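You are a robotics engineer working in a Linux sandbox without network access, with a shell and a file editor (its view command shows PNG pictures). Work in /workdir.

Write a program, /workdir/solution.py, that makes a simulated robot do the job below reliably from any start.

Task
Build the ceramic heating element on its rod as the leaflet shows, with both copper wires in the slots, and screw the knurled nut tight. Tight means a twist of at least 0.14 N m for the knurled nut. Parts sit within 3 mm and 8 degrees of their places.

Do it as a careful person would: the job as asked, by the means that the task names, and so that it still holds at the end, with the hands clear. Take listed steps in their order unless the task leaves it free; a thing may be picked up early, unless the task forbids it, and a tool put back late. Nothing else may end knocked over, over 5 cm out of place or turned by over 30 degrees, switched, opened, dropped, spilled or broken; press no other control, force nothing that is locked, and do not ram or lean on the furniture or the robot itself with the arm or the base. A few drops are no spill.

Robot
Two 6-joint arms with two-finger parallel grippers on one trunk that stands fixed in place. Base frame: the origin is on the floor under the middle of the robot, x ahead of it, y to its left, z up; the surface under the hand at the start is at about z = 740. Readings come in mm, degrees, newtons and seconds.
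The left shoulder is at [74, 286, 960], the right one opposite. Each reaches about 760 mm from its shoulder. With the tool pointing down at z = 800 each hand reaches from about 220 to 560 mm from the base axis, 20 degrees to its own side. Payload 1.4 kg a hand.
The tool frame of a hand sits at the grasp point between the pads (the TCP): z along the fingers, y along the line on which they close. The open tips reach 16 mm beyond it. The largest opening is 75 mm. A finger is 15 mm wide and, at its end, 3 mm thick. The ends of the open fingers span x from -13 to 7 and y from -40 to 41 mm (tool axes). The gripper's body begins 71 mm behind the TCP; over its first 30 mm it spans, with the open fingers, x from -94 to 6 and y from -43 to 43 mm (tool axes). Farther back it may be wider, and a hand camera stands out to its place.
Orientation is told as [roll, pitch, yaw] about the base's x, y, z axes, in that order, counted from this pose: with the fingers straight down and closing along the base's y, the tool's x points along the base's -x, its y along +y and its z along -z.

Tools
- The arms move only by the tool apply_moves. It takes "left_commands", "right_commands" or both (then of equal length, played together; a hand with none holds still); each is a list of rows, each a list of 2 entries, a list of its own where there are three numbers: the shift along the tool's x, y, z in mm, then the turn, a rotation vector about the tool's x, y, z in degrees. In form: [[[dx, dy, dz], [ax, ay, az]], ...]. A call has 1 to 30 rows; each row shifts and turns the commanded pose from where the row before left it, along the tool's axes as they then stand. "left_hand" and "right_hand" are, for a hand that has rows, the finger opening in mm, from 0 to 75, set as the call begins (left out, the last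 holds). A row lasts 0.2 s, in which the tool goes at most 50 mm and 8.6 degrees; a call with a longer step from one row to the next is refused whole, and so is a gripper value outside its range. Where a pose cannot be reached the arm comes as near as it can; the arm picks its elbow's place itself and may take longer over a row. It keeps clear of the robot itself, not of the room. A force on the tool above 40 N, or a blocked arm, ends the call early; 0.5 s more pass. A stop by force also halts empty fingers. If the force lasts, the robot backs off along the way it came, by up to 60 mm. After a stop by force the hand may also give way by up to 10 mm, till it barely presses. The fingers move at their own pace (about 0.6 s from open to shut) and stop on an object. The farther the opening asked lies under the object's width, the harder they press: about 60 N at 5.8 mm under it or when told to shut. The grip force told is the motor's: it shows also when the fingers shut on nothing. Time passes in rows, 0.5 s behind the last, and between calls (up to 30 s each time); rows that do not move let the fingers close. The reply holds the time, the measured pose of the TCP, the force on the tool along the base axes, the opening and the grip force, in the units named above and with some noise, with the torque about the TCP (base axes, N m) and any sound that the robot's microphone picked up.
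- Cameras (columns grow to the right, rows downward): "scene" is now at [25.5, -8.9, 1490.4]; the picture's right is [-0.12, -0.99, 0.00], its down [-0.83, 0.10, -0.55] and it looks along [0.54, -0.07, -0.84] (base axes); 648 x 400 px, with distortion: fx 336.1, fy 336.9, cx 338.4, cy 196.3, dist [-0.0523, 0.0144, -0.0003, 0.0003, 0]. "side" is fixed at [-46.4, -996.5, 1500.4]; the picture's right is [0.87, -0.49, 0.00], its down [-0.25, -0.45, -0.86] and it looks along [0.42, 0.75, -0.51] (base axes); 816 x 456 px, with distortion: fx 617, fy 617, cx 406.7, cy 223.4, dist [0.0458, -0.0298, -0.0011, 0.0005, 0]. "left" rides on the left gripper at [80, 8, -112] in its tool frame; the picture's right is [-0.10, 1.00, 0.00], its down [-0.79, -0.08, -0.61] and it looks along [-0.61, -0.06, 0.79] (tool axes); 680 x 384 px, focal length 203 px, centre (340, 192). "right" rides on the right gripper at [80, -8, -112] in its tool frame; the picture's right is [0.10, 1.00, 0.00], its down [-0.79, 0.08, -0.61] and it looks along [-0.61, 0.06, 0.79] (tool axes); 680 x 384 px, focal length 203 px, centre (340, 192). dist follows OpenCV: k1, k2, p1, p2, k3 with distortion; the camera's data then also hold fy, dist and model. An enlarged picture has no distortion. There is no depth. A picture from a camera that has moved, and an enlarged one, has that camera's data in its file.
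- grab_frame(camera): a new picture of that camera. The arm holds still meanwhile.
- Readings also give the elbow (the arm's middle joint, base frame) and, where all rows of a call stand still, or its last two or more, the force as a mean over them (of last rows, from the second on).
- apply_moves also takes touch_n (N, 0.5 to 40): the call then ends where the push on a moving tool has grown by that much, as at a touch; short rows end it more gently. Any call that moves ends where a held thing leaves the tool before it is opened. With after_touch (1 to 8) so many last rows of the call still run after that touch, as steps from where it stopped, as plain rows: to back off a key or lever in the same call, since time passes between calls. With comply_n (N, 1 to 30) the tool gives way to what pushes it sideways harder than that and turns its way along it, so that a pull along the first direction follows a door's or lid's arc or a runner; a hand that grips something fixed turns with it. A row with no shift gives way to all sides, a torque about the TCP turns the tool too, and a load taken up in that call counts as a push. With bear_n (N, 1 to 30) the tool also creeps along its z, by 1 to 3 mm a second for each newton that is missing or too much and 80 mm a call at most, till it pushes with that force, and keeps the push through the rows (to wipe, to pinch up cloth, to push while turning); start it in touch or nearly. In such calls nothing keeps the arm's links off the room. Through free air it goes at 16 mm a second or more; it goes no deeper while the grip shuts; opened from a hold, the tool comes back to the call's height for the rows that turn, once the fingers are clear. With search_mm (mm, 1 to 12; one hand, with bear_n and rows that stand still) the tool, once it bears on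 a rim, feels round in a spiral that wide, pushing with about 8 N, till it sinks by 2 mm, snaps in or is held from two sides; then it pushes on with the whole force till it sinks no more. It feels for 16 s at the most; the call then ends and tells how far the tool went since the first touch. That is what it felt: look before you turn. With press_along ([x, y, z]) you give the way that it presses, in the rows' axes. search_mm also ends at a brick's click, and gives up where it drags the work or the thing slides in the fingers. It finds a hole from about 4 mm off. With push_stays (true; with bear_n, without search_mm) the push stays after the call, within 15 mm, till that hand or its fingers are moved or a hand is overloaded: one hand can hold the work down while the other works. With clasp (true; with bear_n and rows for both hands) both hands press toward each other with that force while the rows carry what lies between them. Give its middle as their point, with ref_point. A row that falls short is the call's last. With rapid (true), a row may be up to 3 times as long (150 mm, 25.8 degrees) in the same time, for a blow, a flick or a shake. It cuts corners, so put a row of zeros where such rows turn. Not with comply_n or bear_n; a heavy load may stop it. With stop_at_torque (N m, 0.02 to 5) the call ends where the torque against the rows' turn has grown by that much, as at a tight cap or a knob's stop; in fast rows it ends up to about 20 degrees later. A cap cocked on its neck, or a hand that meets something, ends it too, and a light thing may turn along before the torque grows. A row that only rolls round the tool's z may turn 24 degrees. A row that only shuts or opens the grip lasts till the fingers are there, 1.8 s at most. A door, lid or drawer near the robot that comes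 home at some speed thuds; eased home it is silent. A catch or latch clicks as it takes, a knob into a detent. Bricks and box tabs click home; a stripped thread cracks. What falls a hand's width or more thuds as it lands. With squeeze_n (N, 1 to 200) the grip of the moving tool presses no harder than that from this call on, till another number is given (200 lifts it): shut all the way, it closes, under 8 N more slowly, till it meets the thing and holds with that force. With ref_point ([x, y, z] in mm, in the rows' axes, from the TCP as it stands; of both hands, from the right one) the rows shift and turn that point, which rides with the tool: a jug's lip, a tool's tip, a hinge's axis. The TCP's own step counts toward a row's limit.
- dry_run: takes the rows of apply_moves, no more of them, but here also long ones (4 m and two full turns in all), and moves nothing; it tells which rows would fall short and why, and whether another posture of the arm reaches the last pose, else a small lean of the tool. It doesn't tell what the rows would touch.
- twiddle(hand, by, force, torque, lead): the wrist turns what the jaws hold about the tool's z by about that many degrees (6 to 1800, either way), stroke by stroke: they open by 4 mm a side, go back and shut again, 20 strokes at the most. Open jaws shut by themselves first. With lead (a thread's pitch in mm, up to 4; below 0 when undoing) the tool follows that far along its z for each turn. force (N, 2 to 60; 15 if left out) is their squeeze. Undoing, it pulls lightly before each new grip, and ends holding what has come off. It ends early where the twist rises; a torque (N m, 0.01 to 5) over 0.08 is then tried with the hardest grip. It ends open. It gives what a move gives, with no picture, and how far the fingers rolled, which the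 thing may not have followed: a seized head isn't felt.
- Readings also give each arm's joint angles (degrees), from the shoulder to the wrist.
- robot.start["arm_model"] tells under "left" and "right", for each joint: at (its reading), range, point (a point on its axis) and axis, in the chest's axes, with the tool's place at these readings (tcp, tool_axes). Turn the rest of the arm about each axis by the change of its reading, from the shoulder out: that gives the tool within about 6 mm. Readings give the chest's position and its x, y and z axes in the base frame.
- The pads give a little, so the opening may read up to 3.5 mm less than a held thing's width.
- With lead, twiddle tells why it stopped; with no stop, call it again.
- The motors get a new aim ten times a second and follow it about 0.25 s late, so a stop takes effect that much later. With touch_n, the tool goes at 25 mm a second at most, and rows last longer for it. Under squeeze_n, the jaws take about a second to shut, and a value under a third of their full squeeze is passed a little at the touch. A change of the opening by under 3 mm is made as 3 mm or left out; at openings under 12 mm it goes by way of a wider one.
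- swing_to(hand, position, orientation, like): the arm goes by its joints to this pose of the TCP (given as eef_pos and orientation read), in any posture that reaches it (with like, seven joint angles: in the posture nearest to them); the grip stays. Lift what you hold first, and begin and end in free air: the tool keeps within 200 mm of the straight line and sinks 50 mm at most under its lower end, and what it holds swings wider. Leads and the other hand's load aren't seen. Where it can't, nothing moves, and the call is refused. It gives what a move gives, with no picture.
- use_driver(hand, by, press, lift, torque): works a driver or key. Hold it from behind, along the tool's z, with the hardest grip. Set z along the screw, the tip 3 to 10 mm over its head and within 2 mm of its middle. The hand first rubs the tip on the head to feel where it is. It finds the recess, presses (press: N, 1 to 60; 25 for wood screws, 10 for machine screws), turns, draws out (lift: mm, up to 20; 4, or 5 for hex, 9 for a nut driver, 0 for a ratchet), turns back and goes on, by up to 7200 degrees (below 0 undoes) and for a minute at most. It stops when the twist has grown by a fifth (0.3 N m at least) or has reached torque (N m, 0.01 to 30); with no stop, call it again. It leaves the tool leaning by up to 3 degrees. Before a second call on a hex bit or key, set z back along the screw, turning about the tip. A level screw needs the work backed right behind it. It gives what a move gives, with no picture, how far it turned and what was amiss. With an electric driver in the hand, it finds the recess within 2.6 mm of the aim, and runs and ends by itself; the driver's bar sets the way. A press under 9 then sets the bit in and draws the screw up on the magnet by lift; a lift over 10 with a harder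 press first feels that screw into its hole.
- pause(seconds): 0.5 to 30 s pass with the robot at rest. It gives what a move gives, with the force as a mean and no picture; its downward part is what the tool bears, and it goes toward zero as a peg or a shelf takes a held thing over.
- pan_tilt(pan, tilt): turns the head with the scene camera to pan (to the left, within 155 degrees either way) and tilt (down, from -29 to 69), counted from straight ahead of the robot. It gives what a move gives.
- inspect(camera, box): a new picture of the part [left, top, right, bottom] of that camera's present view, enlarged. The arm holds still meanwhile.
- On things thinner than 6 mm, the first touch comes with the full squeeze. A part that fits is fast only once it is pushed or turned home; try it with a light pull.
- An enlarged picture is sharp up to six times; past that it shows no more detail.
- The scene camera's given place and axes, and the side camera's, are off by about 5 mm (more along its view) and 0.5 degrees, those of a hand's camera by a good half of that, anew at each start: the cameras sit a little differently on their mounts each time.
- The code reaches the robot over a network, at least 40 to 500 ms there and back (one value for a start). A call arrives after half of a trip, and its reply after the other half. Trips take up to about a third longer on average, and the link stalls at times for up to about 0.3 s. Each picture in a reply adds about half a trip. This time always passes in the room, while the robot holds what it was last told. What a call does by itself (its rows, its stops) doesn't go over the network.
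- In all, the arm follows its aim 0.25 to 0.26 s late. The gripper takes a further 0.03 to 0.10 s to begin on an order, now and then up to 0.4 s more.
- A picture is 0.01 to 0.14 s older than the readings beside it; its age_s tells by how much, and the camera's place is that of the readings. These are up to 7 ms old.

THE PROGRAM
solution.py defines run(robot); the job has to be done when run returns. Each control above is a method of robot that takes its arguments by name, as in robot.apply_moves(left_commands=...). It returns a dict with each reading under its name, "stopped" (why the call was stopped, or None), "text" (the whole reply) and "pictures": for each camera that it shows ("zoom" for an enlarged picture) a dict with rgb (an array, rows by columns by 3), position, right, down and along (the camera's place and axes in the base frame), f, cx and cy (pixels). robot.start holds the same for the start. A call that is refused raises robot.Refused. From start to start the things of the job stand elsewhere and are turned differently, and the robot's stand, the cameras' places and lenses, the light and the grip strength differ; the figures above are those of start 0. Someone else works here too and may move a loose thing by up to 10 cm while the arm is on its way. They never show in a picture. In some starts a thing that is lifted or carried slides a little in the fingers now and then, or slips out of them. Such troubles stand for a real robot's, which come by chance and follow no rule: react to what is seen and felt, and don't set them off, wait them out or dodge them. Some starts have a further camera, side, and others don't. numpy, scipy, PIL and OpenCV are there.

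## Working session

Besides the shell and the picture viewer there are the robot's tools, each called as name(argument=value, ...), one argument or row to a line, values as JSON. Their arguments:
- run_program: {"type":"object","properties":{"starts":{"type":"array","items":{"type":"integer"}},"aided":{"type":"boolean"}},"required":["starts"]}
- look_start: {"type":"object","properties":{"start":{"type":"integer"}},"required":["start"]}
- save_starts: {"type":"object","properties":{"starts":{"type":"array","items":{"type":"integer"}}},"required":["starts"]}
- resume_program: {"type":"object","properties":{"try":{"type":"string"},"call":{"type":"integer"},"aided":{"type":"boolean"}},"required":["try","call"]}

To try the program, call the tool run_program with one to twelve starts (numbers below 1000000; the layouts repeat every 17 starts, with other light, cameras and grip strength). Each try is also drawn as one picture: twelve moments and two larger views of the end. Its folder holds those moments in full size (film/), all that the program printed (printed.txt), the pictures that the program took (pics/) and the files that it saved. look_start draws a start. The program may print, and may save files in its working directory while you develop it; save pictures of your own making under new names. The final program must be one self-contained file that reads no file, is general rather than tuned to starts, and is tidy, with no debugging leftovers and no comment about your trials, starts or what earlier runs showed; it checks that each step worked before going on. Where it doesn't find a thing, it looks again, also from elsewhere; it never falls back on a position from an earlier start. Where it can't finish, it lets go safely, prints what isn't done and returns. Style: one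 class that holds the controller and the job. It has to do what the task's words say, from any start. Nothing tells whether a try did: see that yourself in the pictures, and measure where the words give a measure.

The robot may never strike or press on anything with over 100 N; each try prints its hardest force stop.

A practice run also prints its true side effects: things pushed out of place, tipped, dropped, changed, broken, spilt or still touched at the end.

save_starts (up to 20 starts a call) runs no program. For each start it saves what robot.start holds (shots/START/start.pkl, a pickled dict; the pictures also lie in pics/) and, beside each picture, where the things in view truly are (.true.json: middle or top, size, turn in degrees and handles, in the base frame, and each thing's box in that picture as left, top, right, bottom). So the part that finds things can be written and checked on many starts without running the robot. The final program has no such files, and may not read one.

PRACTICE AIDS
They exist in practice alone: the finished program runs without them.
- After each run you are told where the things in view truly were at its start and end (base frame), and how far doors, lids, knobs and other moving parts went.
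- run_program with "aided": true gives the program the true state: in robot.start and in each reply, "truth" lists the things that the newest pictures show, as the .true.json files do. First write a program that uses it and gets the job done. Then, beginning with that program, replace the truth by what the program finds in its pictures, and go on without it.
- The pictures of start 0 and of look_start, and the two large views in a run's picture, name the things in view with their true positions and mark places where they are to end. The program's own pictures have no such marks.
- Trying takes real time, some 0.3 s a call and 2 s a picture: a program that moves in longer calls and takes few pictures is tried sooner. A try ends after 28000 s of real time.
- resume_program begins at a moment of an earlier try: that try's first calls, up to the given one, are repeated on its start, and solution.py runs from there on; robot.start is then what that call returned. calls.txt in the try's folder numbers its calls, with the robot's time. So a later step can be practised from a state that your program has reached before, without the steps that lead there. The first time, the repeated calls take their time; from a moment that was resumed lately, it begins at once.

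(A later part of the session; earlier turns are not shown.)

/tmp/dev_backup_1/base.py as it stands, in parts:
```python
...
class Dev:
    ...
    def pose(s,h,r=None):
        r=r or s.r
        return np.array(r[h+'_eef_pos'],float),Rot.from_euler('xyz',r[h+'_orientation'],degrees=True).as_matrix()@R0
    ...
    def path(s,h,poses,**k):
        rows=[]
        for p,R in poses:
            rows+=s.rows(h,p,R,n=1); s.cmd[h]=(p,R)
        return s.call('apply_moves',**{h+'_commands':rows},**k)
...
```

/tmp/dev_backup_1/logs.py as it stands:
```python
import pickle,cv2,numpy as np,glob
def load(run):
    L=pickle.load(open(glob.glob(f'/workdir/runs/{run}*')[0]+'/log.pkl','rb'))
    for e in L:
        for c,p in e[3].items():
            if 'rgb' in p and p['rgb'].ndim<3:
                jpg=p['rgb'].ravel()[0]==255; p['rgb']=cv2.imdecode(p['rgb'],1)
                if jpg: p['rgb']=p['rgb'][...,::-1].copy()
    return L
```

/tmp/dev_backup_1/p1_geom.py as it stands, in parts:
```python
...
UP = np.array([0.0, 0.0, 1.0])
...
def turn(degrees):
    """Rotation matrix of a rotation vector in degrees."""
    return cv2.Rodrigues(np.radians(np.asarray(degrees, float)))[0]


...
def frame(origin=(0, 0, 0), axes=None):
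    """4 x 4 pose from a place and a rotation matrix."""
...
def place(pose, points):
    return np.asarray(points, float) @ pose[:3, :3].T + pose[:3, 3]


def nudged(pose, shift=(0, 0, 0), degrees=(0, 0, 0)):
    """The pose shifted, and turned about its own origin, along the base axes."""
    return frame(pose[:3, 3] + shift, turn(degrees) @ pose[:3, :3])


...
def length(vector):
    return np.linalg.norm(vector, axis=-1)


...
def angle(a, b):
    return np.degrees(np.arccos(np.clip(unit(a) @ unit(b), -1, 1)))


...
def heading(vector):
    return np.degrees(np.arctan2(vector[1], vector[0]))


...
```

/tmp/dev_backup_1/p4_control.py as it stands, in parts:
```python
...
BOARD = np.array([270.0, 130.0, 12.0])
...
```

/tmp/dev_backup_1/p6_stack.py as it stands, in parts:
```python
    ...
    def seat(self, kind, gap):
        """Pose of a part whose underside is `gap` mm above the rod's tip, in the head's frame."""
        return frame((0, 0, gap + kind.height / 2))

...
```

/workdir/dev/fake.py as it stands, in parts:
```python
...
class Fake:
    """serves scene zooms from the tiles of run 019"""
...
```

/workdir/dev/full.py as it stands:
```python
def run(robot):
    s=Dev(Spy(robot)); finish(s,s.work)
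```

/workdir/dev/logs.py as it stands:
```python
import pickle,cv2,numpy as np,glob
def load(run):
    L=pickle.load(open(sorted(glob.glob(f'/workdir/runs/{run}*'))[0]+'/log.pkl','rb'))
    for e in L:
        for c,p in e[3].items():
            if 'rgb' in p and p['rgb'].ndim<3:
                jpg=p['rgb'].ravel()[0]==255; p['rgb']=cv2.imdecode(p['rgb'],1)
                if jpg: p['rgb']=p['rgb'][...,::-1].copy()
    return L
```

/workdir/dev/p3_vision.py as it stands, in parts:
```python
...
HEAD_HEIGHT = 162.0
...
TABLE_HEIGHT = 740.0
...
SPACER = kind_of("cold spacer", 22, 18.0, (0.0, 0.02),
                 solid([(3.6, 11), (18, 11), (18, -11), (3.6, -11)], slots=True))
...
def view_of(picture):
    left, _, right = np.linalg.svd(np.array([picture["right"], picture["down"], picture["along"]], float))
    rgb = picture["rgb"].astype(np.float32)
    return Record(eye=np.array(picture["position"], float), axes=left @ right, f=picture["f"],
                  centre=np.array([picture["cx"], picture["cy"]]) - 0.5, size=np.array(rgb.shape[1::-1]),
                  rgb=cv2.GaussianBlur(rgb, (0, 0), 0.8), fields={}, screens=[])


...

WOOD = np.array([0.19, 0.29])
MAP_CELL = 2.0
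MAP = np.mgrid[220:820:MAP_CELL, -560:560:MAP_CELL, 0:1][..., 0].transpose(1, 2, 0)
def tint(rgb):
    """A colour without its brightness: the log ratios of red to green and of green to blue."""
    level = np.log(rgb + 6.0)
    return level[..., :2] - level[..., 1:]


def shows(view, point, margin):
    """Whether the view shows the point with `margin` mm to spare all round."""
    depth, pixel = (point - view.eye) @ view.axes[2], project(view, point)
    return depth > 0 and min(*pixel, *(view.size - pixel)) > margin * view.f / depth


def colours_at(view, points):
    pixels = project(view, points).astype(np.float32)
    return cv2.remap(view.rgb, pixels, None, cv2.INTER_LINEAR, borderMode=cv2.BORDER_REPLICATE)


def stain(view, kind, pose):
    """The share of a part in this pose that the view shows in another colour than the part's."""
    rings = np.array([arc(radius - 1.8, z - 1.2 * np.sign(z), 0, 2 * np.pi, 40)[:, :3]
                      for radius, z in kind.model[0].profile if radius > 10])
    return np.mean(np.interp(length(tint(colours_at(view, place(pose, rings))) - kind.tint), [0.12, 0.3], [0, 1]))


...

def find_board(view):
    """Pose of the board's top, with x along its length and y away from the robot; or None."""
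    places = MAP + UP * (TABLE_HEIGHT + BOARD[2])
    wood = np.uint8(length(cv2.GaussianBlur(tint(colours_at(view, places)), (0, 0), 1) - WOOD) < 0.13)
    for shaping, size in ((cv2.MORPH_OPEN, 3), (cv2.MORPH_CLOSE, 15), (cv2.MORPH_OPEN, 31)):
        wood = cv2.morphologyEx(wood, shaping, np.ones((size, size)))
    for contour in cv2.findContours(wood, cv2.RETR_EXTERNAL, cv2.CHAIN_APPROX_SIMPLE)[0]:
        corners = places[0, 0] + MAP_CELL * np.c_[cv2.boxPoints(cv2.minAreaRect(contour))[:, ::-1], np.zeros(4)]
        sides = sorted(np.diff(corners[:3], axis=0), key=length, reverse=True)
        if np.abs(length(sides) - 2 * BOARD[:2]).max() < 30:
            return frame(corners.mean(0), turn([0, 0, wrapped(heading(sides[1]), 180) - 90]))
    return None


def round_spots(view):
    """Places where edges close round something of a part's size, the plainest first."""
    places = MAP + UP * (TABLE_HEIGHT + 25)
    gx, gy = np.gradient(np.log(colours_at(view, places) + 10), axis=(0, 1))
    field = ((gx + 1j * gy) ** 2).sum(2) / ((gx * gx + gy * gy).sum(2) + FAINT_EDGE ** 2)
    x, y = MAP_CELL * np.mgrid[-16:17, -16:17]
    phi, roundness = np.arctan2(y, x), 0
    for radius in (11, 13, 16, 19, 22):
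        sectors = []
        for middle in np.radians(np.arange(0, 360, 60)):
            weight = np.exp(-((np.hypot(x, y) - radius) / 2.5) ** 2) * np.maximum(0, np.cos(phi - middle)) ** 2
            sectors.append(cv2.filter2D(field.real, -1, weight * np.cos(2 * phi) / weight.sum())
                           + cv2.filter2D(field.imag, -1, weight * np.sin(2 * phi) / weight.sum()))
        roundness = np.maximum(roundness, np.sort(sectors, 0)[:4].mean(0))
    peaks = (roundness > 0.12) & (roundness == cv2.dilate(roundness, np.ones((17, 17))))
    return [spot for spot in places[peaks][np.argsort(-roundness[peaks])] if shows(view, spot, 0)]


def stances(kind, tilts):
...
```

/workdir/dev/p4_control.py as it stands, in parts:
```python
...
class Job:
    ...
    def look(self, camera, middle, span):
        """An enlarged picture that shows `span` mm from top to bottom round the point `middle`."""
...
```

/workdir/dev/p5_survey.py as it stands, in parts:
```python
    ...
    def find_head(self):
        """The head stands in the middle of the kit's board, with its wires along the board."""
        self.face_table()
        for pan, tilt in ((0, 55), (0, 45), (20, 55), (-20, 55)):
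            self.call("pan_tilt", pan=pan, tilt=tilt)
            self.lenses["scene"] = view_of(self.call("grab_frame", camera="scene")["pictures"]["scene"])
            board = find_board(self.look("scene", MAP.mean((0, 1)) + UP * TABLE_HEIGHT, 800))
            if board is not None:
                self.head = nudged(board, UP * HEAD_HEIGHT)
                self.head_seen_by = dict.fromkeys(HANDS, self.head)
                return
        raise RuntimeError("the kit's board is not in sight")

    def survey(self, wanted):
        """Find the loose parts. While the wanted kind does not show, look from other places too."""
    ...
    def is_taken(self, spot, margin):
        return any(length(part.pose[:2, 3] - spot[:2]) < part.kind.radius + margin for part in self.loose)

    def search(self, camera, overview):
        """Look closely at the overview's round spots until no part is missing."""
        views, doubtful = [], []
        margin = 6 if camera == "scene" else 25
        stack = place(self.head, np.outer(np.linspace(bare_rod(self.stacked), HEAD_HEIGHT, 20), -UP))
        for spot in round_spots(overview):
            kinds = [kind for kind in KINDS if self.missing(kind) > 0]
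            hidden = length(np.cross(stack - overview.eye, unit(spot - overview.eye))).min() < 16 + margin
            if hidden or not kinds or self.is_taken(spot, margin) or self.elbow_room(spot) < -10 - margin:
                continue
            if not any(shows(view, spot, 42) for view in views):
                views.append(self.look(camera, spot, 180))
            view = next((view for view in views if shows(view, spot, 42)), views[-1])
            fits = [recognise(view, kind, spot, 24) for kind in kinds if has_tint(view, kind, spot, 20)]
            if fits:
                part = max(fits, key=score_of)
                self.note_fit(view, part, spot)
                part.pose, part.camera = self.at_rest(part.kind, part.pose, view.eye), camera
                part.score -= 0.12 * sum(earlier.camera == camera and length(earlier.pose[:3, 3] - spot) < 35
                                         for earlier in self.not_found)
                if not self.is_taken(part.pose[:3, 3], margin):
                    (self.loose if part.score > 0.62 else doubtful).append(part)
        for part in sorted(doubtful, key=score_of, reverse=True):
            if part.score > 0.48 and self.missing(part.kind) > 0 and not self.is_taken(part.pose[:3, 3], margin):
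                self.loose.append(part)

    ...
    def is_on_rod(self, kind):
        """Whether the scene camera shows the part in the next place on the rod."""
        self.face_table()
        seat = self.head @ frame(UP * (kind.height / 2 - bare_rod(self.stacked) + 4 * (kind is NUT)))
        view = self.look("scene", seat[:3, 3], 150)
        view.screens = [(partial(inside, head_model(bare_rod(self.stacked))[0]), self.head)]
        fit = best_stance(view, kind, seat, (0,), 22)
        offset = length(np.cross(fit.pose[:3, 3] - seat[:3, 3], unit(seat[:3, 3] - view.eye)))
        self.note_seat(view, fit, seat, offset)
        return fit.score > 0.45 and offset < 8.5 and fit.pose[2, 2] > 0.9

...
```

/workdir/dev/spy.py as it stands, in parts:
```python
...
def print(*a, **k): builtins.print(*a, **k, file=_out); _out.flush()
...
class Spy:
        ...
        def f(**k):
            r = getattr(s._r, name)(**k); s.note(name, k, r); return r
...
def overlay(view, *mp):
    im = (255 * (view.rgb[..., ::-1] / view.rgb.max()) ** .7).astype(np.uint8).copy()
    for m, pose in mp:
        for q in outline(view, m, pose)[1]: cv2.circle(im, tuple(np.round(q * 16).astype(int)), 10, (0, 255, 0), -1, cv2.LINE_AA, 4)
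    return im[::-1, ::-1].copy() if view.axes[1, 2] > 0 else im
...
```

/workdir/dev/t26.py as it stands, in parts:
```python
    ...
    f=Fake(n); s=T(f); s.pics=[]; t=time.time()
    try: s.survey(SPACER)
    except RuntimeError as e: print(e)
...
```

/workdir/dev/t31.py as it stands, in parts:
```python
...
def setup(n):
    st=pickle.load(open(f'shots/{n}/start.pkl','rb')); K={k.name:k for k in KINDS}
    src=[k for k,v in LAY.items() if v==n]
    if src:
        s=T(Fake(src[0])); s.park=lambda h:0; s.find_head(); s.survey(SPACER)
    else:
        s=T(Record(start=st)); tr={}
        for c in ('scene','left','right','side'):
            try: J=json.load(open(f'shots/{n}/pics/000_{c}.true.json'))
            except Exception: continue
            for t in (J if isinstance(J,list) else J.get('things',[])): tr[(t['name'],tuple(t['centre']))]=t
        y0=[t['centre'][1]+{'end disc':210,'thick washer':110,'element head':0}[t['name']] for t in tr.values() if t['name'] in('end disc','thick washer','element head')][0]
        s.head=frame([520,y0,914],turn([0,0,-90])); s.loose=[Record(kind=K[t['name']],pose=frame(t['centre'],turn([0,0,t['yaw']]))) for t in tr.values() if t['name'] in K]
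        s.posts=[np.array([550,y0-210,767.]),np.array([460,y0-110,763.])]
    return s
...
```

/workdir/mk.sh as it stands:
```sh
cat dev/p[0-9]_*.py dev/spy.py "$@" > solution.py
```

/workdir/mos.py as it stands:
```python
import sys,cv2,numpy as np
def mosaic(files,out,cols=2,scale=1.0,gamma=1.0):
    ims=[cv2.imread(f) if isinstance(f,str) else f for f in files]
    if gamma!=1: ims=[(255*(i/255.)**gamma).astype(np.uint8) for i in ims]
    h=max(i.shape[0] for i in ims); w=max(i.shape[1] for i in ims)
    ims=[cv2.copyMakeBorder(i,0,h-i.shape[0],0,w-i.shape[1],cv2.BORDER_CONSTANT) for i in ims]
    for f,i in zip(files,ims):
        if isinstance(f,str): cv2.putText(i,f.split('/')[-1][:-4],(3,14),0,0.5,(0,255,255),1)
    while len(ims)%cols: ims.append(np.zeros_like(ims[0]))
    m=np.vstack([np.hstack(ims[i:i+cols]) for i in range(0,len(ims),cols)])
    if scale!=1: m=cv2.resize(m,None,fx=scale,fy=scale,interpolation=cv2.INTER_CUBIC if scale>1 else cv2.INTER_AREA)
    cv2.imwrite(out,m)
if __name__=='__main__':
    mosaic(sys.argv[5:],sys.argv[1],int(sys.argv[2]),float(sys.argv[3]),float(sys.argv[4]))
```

View /tmp/m.png

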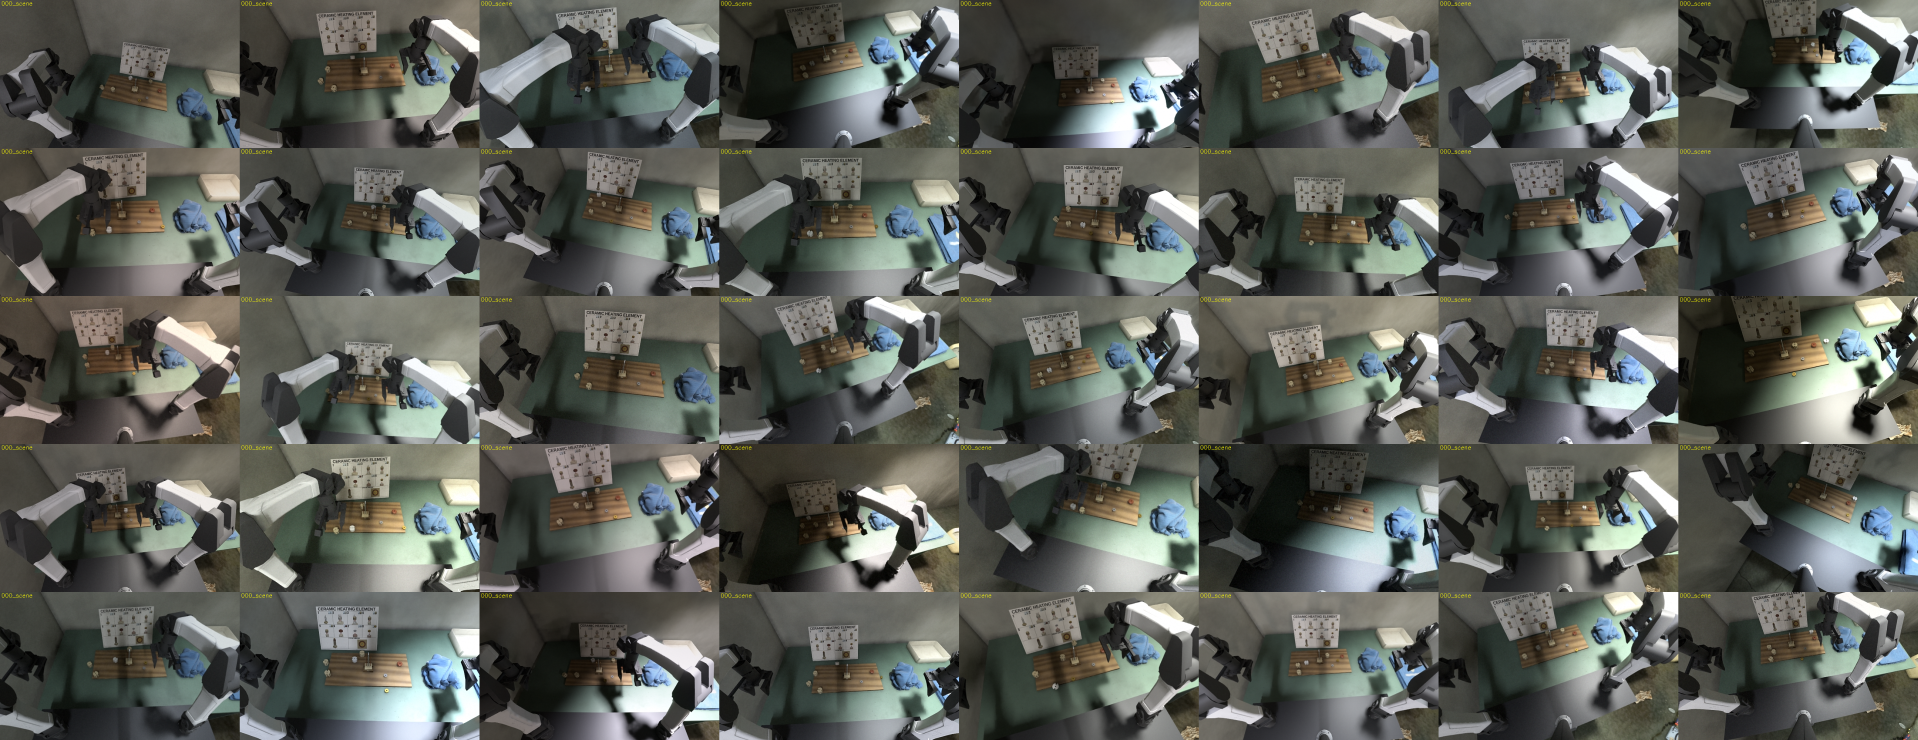

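```bash
cd /workdir; cat > dev/t42.py <<'E'
import sys,time; sys.path.insert(0,'dev')
from lib import *
import pickle,json
B=pickle.load(open('/tmp/boards.pkl','rb'))
for n in range(100,140):
    p=pickle.load(open(f'shots/{n}/start.pkl','rb'))['pictures']['scene']
    K=np.array([[p['f'],0,p['cx']-.5],[0,p['fy'],p['cy']-.5],[0,0,1]]); K2=K.copy(); K2[1,1]=p['f']
    q=dict(p,rgb=cv2.undistort(p['rgb'],K,np.array(p['dist']),None,K2))
    y0=None
    for c in ('scene','left','right','side'):
        try: J=json.load(open(f'shots/{n}/pics/000_{c}.true.json'))
        except Exception: continue
        for t in (J if isinstance(J,list) else J.get('things',[])):
            if t['name']=='element head': y0=t['centre'][1]
    B[n]=(view_of(q),y0)
def find_board2(view):
    """Pose of the board's top, with x along its length and y away from the robot; or None.

    The wood is redder than the table all along its edge, in light and in shade.
    """
    places = MAP + UP * (TABLE_HEIGHT + BOARD[2])
    redness = tint(colours_at(view, places))[..., 0]
    cells = MAP_CELL * np.mgrid[-160:161, -160:161].transpose(1, 2, 0)

    def fit_at(yaw):
        axes = turn([0, 0, yaw])
        depth = (BOARD[:2] - np.abs(cells @ axes[:2, :2])).min(-1)
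        band = depth * np.exp(-(depth / 9) ** 2)
        band = np.where(band > 0, band / band[band > 0].sum(), -band / band[band < 0].sum())
        _, contrast, _, at = cv2.minMaxLoc(cv2.filter2D(redness, -1, band))
        return Record(pose=frame(places[at[::-1]], axes), score=contrast)

    coarse = max(map(fit_at, range(-180, 0, 3)), key=score_of)
    fine = max(map(fit_at, heading(coarse.pose[:3, 0]) + np.arange(-2, 2.1, 0.5)), key=score_of)
    return fine
for n,(v,y0) in B.items():
    t=time.time(); f=find_board2(v); o=find_board(v)
    if y0 is None: continue
    print(n,(f.pose[:2,3]-[520,y0]).round(),round(heading(f.pose[:3,0]),1),round(f.score,2),'old',None if o is None else ((o[:2,3]-[520,y0]).round(),round(heading(o[:3,0]),1)),round(time.time()-t,1))
E
python3 dev/t42.py
```

```text
17 [-6.  2.] -90.0 0.3 old (array([-7.,  2.]), np.float64(-90.0)) 1.3
18 [-4. -2.] -90.0 0.32 old (array([-4., -2.]), np.float64(-90.0)) 1.3
26 [6. 2.] -90.0 0.28 old (array([6., 1.]), np.float64(-90.5)) 1.3
27 [ 2. -2.] -89.5 0.3 old (array([ 3., -1.]), np.float64(-89.4)) 1.3
28 [ 2. -4.] -90.0 0.32 old (array([ 1., -3.]), np.float64(-90.0)) 1.2
32 [2. 0.] -89.5 0.26 old (array([ 3., -0.]), np.float64(-89.4)) 1.2
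33 [-10.  -8.] -90.0 0.29 old (array([-10.,  -7.]), np.float64(-90.0)) 1.2
22 [-6.  6.] -90.0 0.31 old (array([-6.,  7.]), np.float64(-89.7)) 1.2
0 [-2. -8.] -90.5 0.25 old (array([-1., -7.]), np.float64(-90.4)) 1.1
16 [-2.  6.] -89.5 0.3 old (array([-1.,  6.]), np.float64(-89.5)) 1.0
36 [-10.   2.] -90.0 0.3 old (array([-10.,   1.]), np.float64(-90.3)) 1.0
37 [-4.  4.] -90.0 0.29 old (array([-4.,  4.]), np.float64(-90.0)) 1.0
38 [-10.  -8.] -90.0 0.33 old (array([-9., -7.]), np.float64(-90.0)) 1.0
40 [-10.  -4.] -90.0 0.31 old (array([-11.,  -4.]), np.float64(-90.0)) 1.0
41 [  4. -10.] -90.0 0.3 old (array([  5., -10.]), np.float64(-90.0)) 1.0
42 [10. -2.] -90.0 0.26 old (array([ 9., -1.]), np.float64(-90.0)) 1.1
46 [-6.  4.] -89.5 0.32 old (array([-7.,  3.]), np.float64(-89.6)) 1.1
47 [-4.  4.] -89.5 0.31 old (array([-5.,  4.]), np.float64(-90.0)) 1.1
101 [8. 6.] -90.0 0.23 old (array([9., 5.]), np.float64(-90.0)) 1.2
102 [-10.   0.] -90.0 0.16 old None 1.4
105 [-6. -6.] -90.0 0.25 old (array([-6., -4.]), np.float64(-90.0)) 1.3
106 [-10.  -4.] -90.0 0.17 old None 1.5
107 [  8. -14.] -90.0 0.17 old None 1.4
108 [-2.  4.] -89.0 0.19 old None 1.3
109 [-12.  -6.] -90.0 0.22 old (array([-12.,  -5.]), np.float64(-90.0)) 1.3
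111 [4. 2.] -90.0 0.19 old None 1.3
112 [-6.  0.] -90.0 0.22 old (array([-4.,  1.]), np.float64(-90.0)) 1.3
113 [-12.  -6.] -90.0 0.25 old (array([-12.,  -7.]), np.float64(-89.6)) 1.6
114 [-8.  0.] -90.0 0.26 old (array([-6.,  1.]), np.float64(-90.0)) 1.4
116 [-4.  0.] -90.0 0.19 old None 1.3
117 [-2.  6.] -90.0 0.15 old None 1.4
119 [-12.   6.] -90.0 0.21 old (array([-10.,   6.]), np.float64(-90.0)) 1.4
122 [-2. -4.] -90.0 0.21 old (array([-1., -4.]), np.float64(-90.0)) 1.3
124 [-8.  8.] -89.5 0.16 old None 1.3
125 [-10.   8.] -89.0 0.21 old None 1.3
127 [-2.  6.] -90.0 0.2 old None 1.4
128 [ 0. -6.] -89.5 0.18 old None 1.3
130 [ 4. -2.] -90.0 0.24 old (array([ 4., -1.]), np.float64(-89.7)) 1.3
132 [8. 6.] -90.0 0.22 old (array([9., 5.]), np.float64(-90.0)) 1.3
134 [2. 2.] -90.0 0.22 old None 1.3
136 [-12.  -8.] -90.0 0.26 old (array([-12.,  -6.]), np.float64(-90.0)) 1.3
139 [4. 2.] -90.0 0.23 old (array([6., 1.]), np.float64(-90.0)) 1.3
```

```bash
cd /workdir; python3 - <<'E'
import re
p='dev/p3_vision.py'; s=open(p).read()
a=s.index('def find_board(view):'); b=s.index('def round_spots(view):')
s=s[:a]+'''def find_board(view):
    """Best fit of the board's top, with x along its length and y away from the robot.

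    In light and in shade, the wood is redder than the table all along its edge.
    """
    places = MAP + UP * (TABLE_HEIGHT + BOARD[2])
    redness = tint(colours_at(view, places))[..., 0]
    cells = MAP_CELL * np.mgrid[-160:161, -160:161].transpose(1, 2, 0)

    def fit_at(yaw):
        axes = turn([0, 0, yaw])
        depth = (BOARD[:2] - np.abs(cells @ axes[:2, :2])).min(-1)
        band = depth * np.exp(-(depth / 9) ** 2)
        band /= np.where(band > 0, band[band > 0].sum(), -band[band < 0].sum())
        _, contrast, _, at = cv2.minMaxLoc(cv2.filter2D(redness, -1, band))
        return Record(pose=frame(places[at[::-1]], axes), score=contrast)

    rough = max(map(fit_at, range(-180, 0, 3)), key=score_of)
    return max(map(fit_at, heading(rough.pose[:3, 0]) + np.linspace(-2, 2, 9)), key=score_of)


def balanced(view, head):
    """The view without the colour cast that it shows on the board."""
    wood = place(head, [(x, y, -HEAD_HEIGHT) for x in range(-260, 261, 10) for y in range(-120, 121, 10)])
    wood = [spot for spot in wood if shows(view, spot, 0)]
    if len(wood) > 30:
        red, yellow = np.median(tint(colours_at(view, np.array([wood]))), (0, 1)) - WOOD
        view.rgb *= np.exp([-red, 0, yellow])
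    return view


'''+s[b:]
s=s.replace('WOOD = np.array([0.19, 0.29])','WOOD = np.array([0.19, 0.3])')
open(p,'w').write(s)
p='dev/p5_survey.py'; s=open(p).read()
s=s.replace('''            if board is not None:
                self.head = nudged(board, UP * HEAD_HEIGHT)''','''            if board.score > 0.13:
                self.head = nudged(board.pose, UP * HEAD_HEIGHT)''')
s=s.replace('views.append(self.look(camera, spot, 180))','views.append(balanced(self.look(camera, spot, 180), self.head))')
s=s.replace('view = self.look("scene", seat[:3, 3], 150)','view = balanced(self.look("scene", seat[:3, 3], 150), self.head)')
open(p,'w').write(s)
p='dev/t26.py'; s=open(p).read()
s=s.replace("    try: s.survey(SPACER)","    s.find_head()\n    try: s.survey(SPACER)")
open(p,'w').write(s)
E
cat > /tmp/a.py <<'E'
import sys; sys.path.insert(0,'dev')
from lib import *
L=load('021_start0')
for e in L:
    if e[0]=='inspect':
        f=find_board(view_of(e[3]['zoom'])); print(f.score,f.pose[:3,3],heading(f.pose[:3,0]))
E
python3 /tmp/a.py; time python3 dev/t26.py
```

```text
0.26639696955680847 [ 520. -108.  752.] -90.5
0.2661661207675934 [ 518. -104.  752.] -91.0
0.25957685708999634 [ 520. -106.  752.] -91.0
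0.26460832357406616 [ 518. -108.  752.] -90.5
17 head [-6.  2.  0.] -90.0 pics 9 fits 10 13.3 s
   spacer [-4.  1. -0.] 0.81 tilt 38 38 yaw 1;   d disc [-4.  3.  0.] 0.74 tilt 0 0 yaw ;   ed nut [-4.  1.  0.] 0.75 tilt 0 0 yaw ;   washer [-3.  2.  0.] 0.78 tilt 0 0 yaw ;   bobbin [-4.  1.  0.] 0.79 tilt 0 0 yaw 0;   bobbin [-5.  1.  0.] 0.81 tilt 0 0 yaw 1;   bobbin [-6.  3.  1.] 0.66 tilt 89 90 yaw 1;false [('acer', 0.5)]
18 head [-4. -2.  0.] -90.0 pics 10 fits 10 13.7 s
   spacer [-1. -2.  0.] 0.8 tilt 0 0 yaw -1;   d disc [-2. -0.  0.] 0.71 tilt 0 0 yaw ;   ed nut [-2. -0.  0.] 0.66 tilt 0 0 yaw ;   washer [-2. -0.  0.] 0.75 tilt 0 0 yaw ;   bobbin [-0. -2.  0.] 0.83 tilt 0 0 yaw -1;   bobbin [-1. -3.  0.] 0.81 tilt 0 0 yaw 0;   bobbin [-2. -1.  0.] 0.82 tilt 0 0 yaw -1;false [(' nut', 0.41), ('acer', 0.56)]
26 head [6. 2. 0.] -90.0 pics 6 fits 7 8.9 s
   spacer [9. 3. 0.] 0.78 tilt 0 0 yaw 0;   d disc [ 7. -0.  0.] 0.72 tilt 0 0 yaw ;   ed nut [3. 2. 4.] 0.77 tilt 33 32 yaw ;   washer [7. 1. 0.] 0.82 tilt 0 0 yaw ;   bobbin [9. 0. 0.] 0.7 tilt 0 0 yaw 0;   bobbin [8. 3. 0.] 0.8 tilt 0 0 yaw 0;   bobbin [ 8. -0.  0.] 0.71 tilt 0 0 yaw 0;false []
27 head [ 2. -2.  0.] -89.5 pics 11 fits 12 14.7 s
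   spacer [ 4. -1.  0.] 0.84 tilt 0 0 yaw 0;   d disc [ 8. -2.  0.] 0.74 tilt 0 0 yaw ;   ed nut [ 5. -1.  0.] 0.74 tilt 0 0 yaw ;   washer [ 6. -2.  0.] 0.81 tilt 0 0 yaw ;   bobbin [ 3.  0. -0.] 0.76 tilt 29 28 yaw 0;   bobbin [ 4. -0.  0.] 0.8 tilt 0 0 yaw 0;   bobbin [4. 0. 0.] 0.75 tilt 0 0 yaw 0;false [('acer', 0.48), ('bbin', 0.38)]
28 head [ 2. -4.  0.] -90.0 pics 10 fits 11 13.0 s
   spacer [ 4. -3.  0.] 0.82 tilt 0 0 yaw 1;   d disc [ 5. -3.  0.] 0.72 tilt 0 0 yaw ;   ed nut [ 4. -4.  0.] 0.7 tilt 0 0 yaw ;   washer [ 4. -4.  0.] 0.77 tilt 0 0 yaw ;   bobbin [ 3. -4.  0.] 0.79 tilt 0 0 yaw 1;   bobbin [ 3. -2. -0.] 0.75 tilt 27 28 yaw 2;   bobbin [ 4. -3.  0.] 0.79 tilt 0 0 yaw 0;false [('acer', 0.44), ('bbin', 0.39)]
32 head [2. 0. 0.] -89.5 pics 8 fits 9 12.9 s
   spacer [7. 1. 0.] 0.71 tilt 0 0 yaw 1;   d disc [ 7. -3.  0.] 0.72 tilt 0 0 yaw ;   ed nut [ 3. -2.  0.] 0.8 tilt 0 0 yaw ;   washer [ 5. -2.  0.] 0.83 tilt 0 0 yaw ;   bobbin [ 9. -2.  0.] 0.7 tilt 0 0 yaw 1;   bobbin [3. 2. 0.] 0.69 tilt 0 0 yaw 1;   bobbin [1. 4. 0.] 0.81 tilt 24 24 yaw 0;false [('acer', 0.5), ('bbin', 0.42)]
33 head [-10.  -8.   0.] -90.0 pics 9 fits 10 13.2 s
   spacer [-10.  -9.   1.] 0.75 tilt 37 35 yaw 1;   d disc [-9. -8.  0.] 0.76 tilt 0 0 yaw ;   ed nut [-10.  -6.   3.] 0.66 tilt 62 62 yaw ;   washer [-8. -8.  0.] 0.8 tilt 0 0 yaw ;   bobbin [ -8. -10.   0.] 0.77 tilt 0 0 yaw 0;   bobbin [-6. -8.  0.] 0.79 tilt 0 0 yaw 0;   bobbin [-6. -9.  0.] 0.63 tilt 0 0 yaw 0;false [('bbin', 0.39)]
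22 head [-6.  6.  0.] -90.0 pics 7 fits 11 11.3 s
   spacer [-4.  7.  0.] 0.87 tilt 0 0 yaw 0;   d disc [-3.  8.  0.] 0.71 tilt 0 0 yaw ;   ed nut [-3.  7.  0.] 0.71 tilt 0 0 yaw ;   washer [-3.  7.  0.] 0.76 tilt 0 0 yaw ;   bobbin [-4.  4.  0.] 0.78 tilt 0 0 yaw 0;   bobbin [-5.  3.  0.] 0.7 tilt 0 0 yaw 0;   bobbin [-5.  6.  0.] 0.78 tilt 0 0 yaw 0;false [('bbin', 0.42)]
0 head [-2. -8.  0.] -90.5 pics 13 fits 10 14.4 s
   spacer [ 2. -5. -0.] 0.8 tilt 39 38 yaw -1;   d disc [-2. -9.  0.] 0.77 tilt 0 0 yaw ;   ed nut [ 0. -6.  0.] 0.71 tilt 0 0 yaw ;   washer [-1. -8.  0.] 0.81 tilt 0 0 yaw ;   bobbin [ 4. -7.  0.] 0.8 tilt 0 0 yaw -1;   bobbin [ 2. -9.  0.] 0.82 tilt 0 0 yaw 0;   bobbin [  0. -10.   1.] 0.76 tilt 90 90 yaw 0;false [('acer', 0.6)]
16 head [-2.  6.  0.] -89.5 pics 10 fits 11 13.6 s
   spacer [-1.  7.  0.] 0.71 tilt 36 35 yaw 1;   d disc [3. 8. 0.] 0.71 tilt 0 0 yaw ;   ed nut [ 2. 10.  3.] 0.7 tilt 63 62 yaw ;   washer [2. 7. 0.] 0.76 tilt 0 0 yaw ;   bobbin [-2.  5.  0.] 0.8 tilt 0 0 yaw 0;   bobbin [-0.  4.  0.] 0.82 tilt 0 0 yaw 0;   bobbin [-1.  4.  0.] 0.75 tilt 0 0 yaw 1;false [('bbin', 0.38), ('bbin', 0.51), ('bbin', 0.4)]
36 head [-10.   2.   0.] -90.0 pics 16 fits 16 17.1 s
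   spacer [-6. -0.  0.] 0.76 tilt 0 0 yaw 0;   d disc [-10.   3.   0.] 0.71 tilt 0 0 yaw ;   ed nut [-7.  3.  0.] 0.72 tilt 0 0 yaw ;   washer [-8.  2.  0.] 0.75 tilt 0 0 yaw ;   bobbin [-10.   2.   0.] 0.85 tilt 0 0 yaw 0;   bobbin [-5. -1.  0.] 0.8 tilt 0 0 yaw -1;   bobbin [-9.  0.  0.] 0.76 tilt 0 0 yaw -1;false [(' nut', 0.42), ('bbin', 0.39), ('bbin', 0.47)]
37 head [-4.  4.  0.] -90.0 pics 11 fits 10 11.7 s
   spacer [0. 2. 0.] 0.82 tilt 0 0 yaw 0;   d disc [-1.  1.  0.] 0.69 tilt 0 0 yaw ;   ed nut [-4.  3.  0.] 0.77 tilt 0 0 yaw ;   washer [-2.  2.  0.] 0.8 tilt 0 0 yaw ;   bobbin [-3.  5.  0.] 0.74 tilt 0 0 yaw 0;   bobbin [-4.  5.  0.] 0.72 tilt 0 0 yaw 0;   bobbin [-3.  5.  0.] 0.71 tilt 0 0 yaw 0;false [('acer', 0.45), ('bbin', 0.39), ('bbin', 0.39)]
38 head [-10.  -8.   0.] -90.0 pics 9 fits 11 10.0 s
   spacer [-8. -6.  0.] 0.72 tilt 0 0 yaw 0;   d disc [-7. -6.  0.] 0.73 tilt 0 0 yaw ;   ed nut [-7. -5.  0.] 0.75 tilt 0 0 yaw ;   washer [-7. -6.  0.] 0.78 tilt 0 0 yaw ;   bobbin [-7. -7.  0.] 0.84 tilt 0 0 yaw 0;   bobbin [-6. -7.  0.] 0.81 tilt 0 0 yaw 0;   bobbin [-7. -8.  0.] 0.82 tilt 0 0 yaw 0;false [('acer', 0.5), ('bbin', 0.42), ('bbin', 0.39)]
40 head [-10.  -4.   0.] -90.0 pics 14 fits 28 28.7 s
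   spacer [-7. -4.  0.] 0.87 tilt 0 0 yaw 0;   d disc [-7. -3.  0.] 0.72 tilt 0 0 yaw ;   ed nut [-6. -3.  0.] 0.72 tilt 0 0 yaw ;   washer [-7. -3.  0.] 0.79 tilt 0 0 yaw ;   bobbin [-8. -5.  0.] 0.84 tilt 0 0 yaw 1;   bobbin [-9. -5.  0.] 0.78 tilt 0 0 yaw 0;   bobbin [-8. -4.  0.] 0.66 tilt 0 0 yaw 1;false [('bbin', 0.4), ('bbin', 0.4), ('bbin', 0.39), ('bbin', 0.39), ('bbin', 0.48)]
41 head [  4. -10.   0.] -90.0 pics 10 fits 9 8.8 s
   spacer [  7. -10.   0.] 0.74 tilt 0 0 yaw 0;   d disc [  5. -10.   0.] 0.73 tilt 0 0 yaw ;   ed nut [ 4. -9.  0.] 0.8 tilt 0 0 yaw ;   washer [ 5. -9.  0.] 0.78 tilt 0 0 yaw ;   bobbin [  7. -11.   0.] 0.76 tilt 0 0 yaw 0;   bobbin [ 7. -9.  0.] 0.73 tilt 0 0 yaw 0;   bobbin [ 7. -9.  0.] 0.79 tilt 0 0 yaw 0;false [('acer', 0.53), ('bbin', 0.4)]
42 head [10. -2.  0.] -90.0 pics 11 fits 12 13.9 s
   spacer [12. -1.  0.] 0.78 tilt 0 0 yaw 0;   d disc [13. -3.  0.] 0.76 tilt 0 0 yaw ;   ed nut [11. -2.  0.] 0.76 tilt 0 0 yaw ;   washer [12. -2.  0.] 0.82 tilt 0 0 yaw ;   bobbin [11. -2.  0.] 0.73 tilt 0 0 yaw 0;   bobbin [12. -2.  0.] 0.81 tilt 0 0 yaw 0;   bobbin [11. -2.  0.] 0.8 tilt 0 0 yaw 0;false [(' nut', 0.47), ('acer', 0.4)]
46 head [-6.  4.  0.] -89.5 pics 10 fits 9 9.1 s
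   spacer [-3.  4.  0.] 0.85 tilt 0 0 yaw 0;   d disc [-3.  4.  0.] 0.72 tilt 0 0 yaw ;   ed nut [-3.  4.  0.] 0.72 tilt 0 0 yaw ;   washer [-4.  4.  0.] 0.78 tilt 0 0 yaw ;   bobbin [-5.  3.  0.] 0.75 tilt 0 0 yaw 0;   bobbin [-4.  4.  0.] 0.8 tilt 0 0 yaw 0;   bobbin [-6.  3.  0.] 0.74 tilt 0 0 yaw 0;false []
47 head [-4.  4.  0.] -89.5 pics 9 fits 12 14.5 s
   spacer [-4.  4.  0.] 0.77 tilt 0 0 yaw 0;   d disc [-1.  7.  0.] 0.7 tilt 0 0 yaw ;   ed nut [-1.  6.  0.] 0.69 tilt 0 0 yaw ;   washer [-1.  5.  0.] 0.77 tilt 0 0 yaw ;   bobbin [-5.  1.  0.] 0.72 tilt 0 0 yaw 0;   bobbin [-4.  1.  0.] 0.8 tilt 0 0 yaw 1;   bobbin [-4.  6.  0.] 0.69 tilt 0 0 yaw 0;false [('acer', 0.56), ('bbin', 0.4)]
real	4m28.194s
user	4m31.165s
sys	0m5.794s
```

```bash
cd /workdir; cat > dev/t43.py <<'E'
import sys,time; sys.path.insert(0,'dev')
from fake import *
ims=[]
class T(Job):
    def park(s,h): pass
    def travel(s,*a): raise RuntimeError('missing')
    def note_fit(s,view,part,spot):
        if part.score>.46 and min(length(part.pose[:3,3]-t['centre']) for t in f.truth if t['name']==part.kind.name)>30:
            print(n,part.kind.name,spot,round(part.score,2),round(stain(view,part.kind,part.pose),2),round(angle(part.pose[:3,2],UP)),s.head[:3,3])
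            cv2.imwrite(f'/tmp/f_{n}_{len(ims)}.png',overlay(view,(part.kind.model,part.pose))); ims.append(1)
for n in (0,18,47,41,17,16,42):
    f=Fake(n); s=T(f); s.find_head(); s.survey(SPACER)
E
rm -f /tmp/f_*.png; python3 dev/t43.py; python3 mos.py /tmp/m.png 3 0.8 1.0 /tmp/f_*.png
```

```text
0 cold spacer [716.  96. 765.] 0.6 0.0 45 [ 518. -108.  914.]
18 cold spacer [702. 116. 765.] 0.56 0.05 85 [516.  -2. 914.]
47 cold spacer [696.  54. 765.] 0.56 0.0 90 [516. -46. 914.]
41 cold spacer [716.  94. 765.] 0.53 0.0 87 [524. -10. 914.]
17 cold spacer [704. 106. 765.] 0.5 0.08 95 [514. -98. 914.]
16 wound bobbin [490. -22. 765.] 0.51 0.04 92 [518. -44. 914.]
42 knurled nut [728.   6. 765.] 0.47 0.12 141 [530.  -2. 914.]
```

View /tmp/m.png

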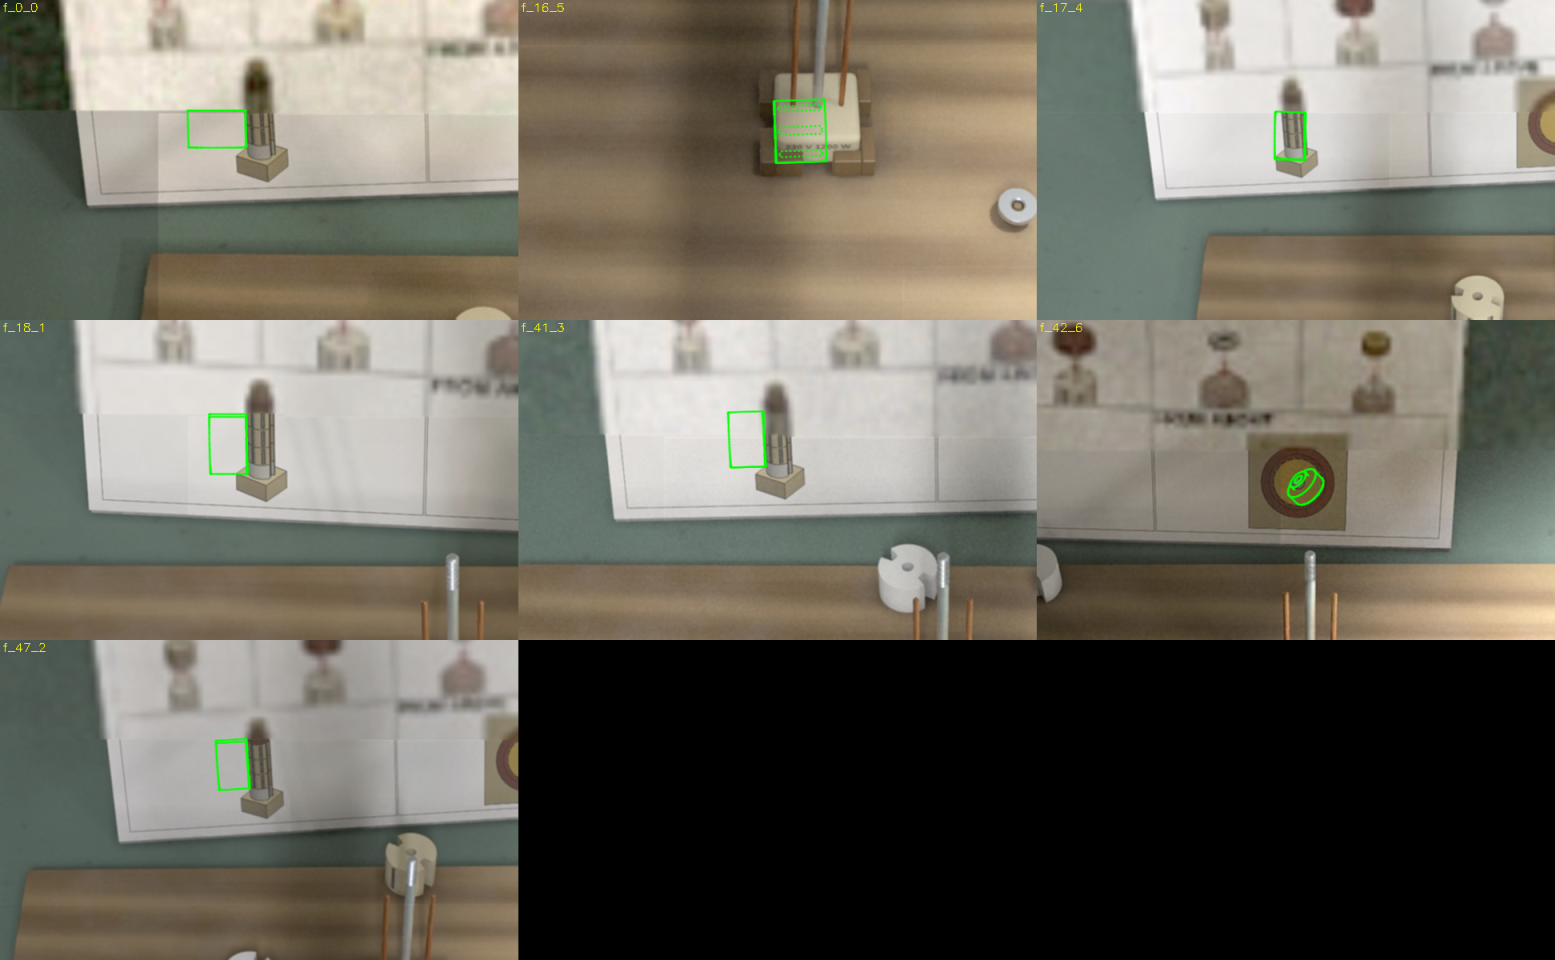

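```bash
cd /workdir; python3 - <<'E'
p='dev/p5_survey.py'; s=open(p).read()
s=s.replace('''        return any(length(part.pose[:2, 3] - spot[:2]) < part.kind.radius + margin for part in self.loose)
''','''        """Whether the head or a known part stands at this spot."""
        things = [(self.head, 32), *((part.pose, part.kind.radius) for part in self.loose)]
        return any(length(pose[:2, 3] - spot[:2]) < radius + margin for pose, radius in things)
''')
open(p,'w').write(s)
E
time python3 dev/t11.py; sh mk.sh dev/full.py
```

```text
0: acer l  -92 34 c4.4 | bbin l  30 46 c0.0 | bbin l  -45 46 c0.3 | bbin r REGRASP 27 42 c16.3 | disc r  53 46 c0.0 | sher r  73 46 c1.0 |  nut r  54 46 c0.5 | 6
1: acer l  -94 46 c0.4 | bbin l  -19 46 c0.0 | bbin l  63 46 c0.2 | bbin r  42 46 c0.5 | disc r  58 46 c0.0 | sher r  1 46 c1.0 |  nut r  -61 46 c0.5 | 6
2: acer r  53 46 c0.0 | bbin r  20 46 c0.0 | bbin r  46 46 c0.0 | bbin r  -22 42 c5.1 | disc r  41 46 c0.0 | sher r  13 46 c1.0 |  nut r  -36 46 c0.5 | 6
3: acer r  -50 46 c2.2 | bbin l  -61 46 c0.0 | bbin l  -44 46 c0.0 | bbin l  58 46 c0.0 | disc r  -2 46 c0.0 | sher l  -58 46 c1.0 |  nut l  10 46 c0.5 | 7
4: acer r  -79 34 c1.7 | bbin l  -57 46 c0.0 | bbin l  68 46 c0.6 | bbin r  59 46 c0.9 | disc r  58 46 c0.0 | sher l  -76 46 c1.0 |  nut l  19 46 c0.5 | 6
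5: acer r  30 46 c2.4 | bbin l  -12 46 c0.2 | bbin l  1 42 c1.1 | bbin l REGRASP 0 0 c7.0 | disc r  4 46 c0.0 | sher l  -4 46 c1.0 |  nut r  25 46 c0.5 | 11
6: acer l  -20 46 c0.0 | bbin r  56 46 c0.0 | bbin l  -76 46 c3.7 | bbin l REGRASP 0 0 c7.0 | disc r  -2 46 c0.0 | sher l  -22 46 c1.0 |  nut r  -6 46 c0.5 | 12
7: acer l  -56 46 c0.4 | bbin l  -70 46 c0.0 | bbin r  -3 46 c0.5 | bbin l  6 46 c3.5 | disc r  4 46 c0.0 | sher l  -58 46 c1.0 |  nut l  -83 46 c0.5 | 6
8: acer l  -59 46 c0.2 | bbin l  53 46 c0.0 | bbin l  -25 46 c0.2 | bbin l  40 42 c0.5 | disc r  -8 46 c0.0 | sher r  103 46 c1.0 |  nut l  -110 46 c0.5 | 5
9: acer l  -74 46 c0.0 | bbin r  17 46 c0.0 | bbin r  34 46 c0.0 | bbin r  42 50 c3.4 | disc r  58 46 c0.0 | sher r  -29 46 c1.0 |  nut r  -80 12 c0.2 | 6
10: acer l  -104 46 c0.5 | bbin l  -87 46 c0.1 | bbin l  15 46 c0.0 | bbin l REGRASP 0 0 c7.0 | disc r  28 46 c0.0 | sher l  -15 46 c1.0 |  nut l  -78 46 c0.5 | 17
11: acer r  52 42 c1.4 | bbin r  61 46 c0.0 | bbin l  24 46 c0.7 | bbin r  107 42 c1.3 | disc r  4 46 c0.0 | sher r  -41 46 c1.0 |  nut l  -115 46 c0.5 | 7
12: acer r  -44 46 c1.9 | bbin l  71 46 c0.0 | bbin l  32 46 c0.0 | bbin l  86 42 c0.5 | disc r  -3 46 c0.0 | sher r  -18 46 c1.0 |  nut l  -79 46 c0.5 | 7
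13: acer r  30 46 c0.2 | bbin r  96 46 c0.3 | bbin l  29 46 c1.5 | bbin l  -44 50 c3.6 | disc r  -13 46 c0.0 | sher r  31 46 c1.0 |  nut r  -33 46 c0.5 | 6
14: acer l  -33 46 c0.0 | bbin l  -18 46 c0.0 | bbin l  66 46 c0.0 | bbin l REGRASP 53 12 c7.0 | disc r  -2 46 c0.0 | sher l  -10 46 c1.0 |  nut l  -12 46 c0.5 | 13
15: acer l  -24 46 c0.0 | bbin l  39 46 c0.0 | bbin r  15 46 c0.0 | bbin l  -1 42 c1.0 | disc r  57 46 c0.0 | sher r  6 46 c1.0 |  nut l  -94 46 c0.5 | 6
16: acer l REGRASP -20 46 c7.9 | bbin l  -49 46 c0.0 | bbin l  -36 46 c0.4 | bbin l REGRASP 0 0 c7.0 | disc r  58 46 c0.0 | sher r  61 46 c1.0 |  nut r  -11 24 c5.8 | 15
real	3m52.447s
user	3m50.249s
sys	0m2.282s
```

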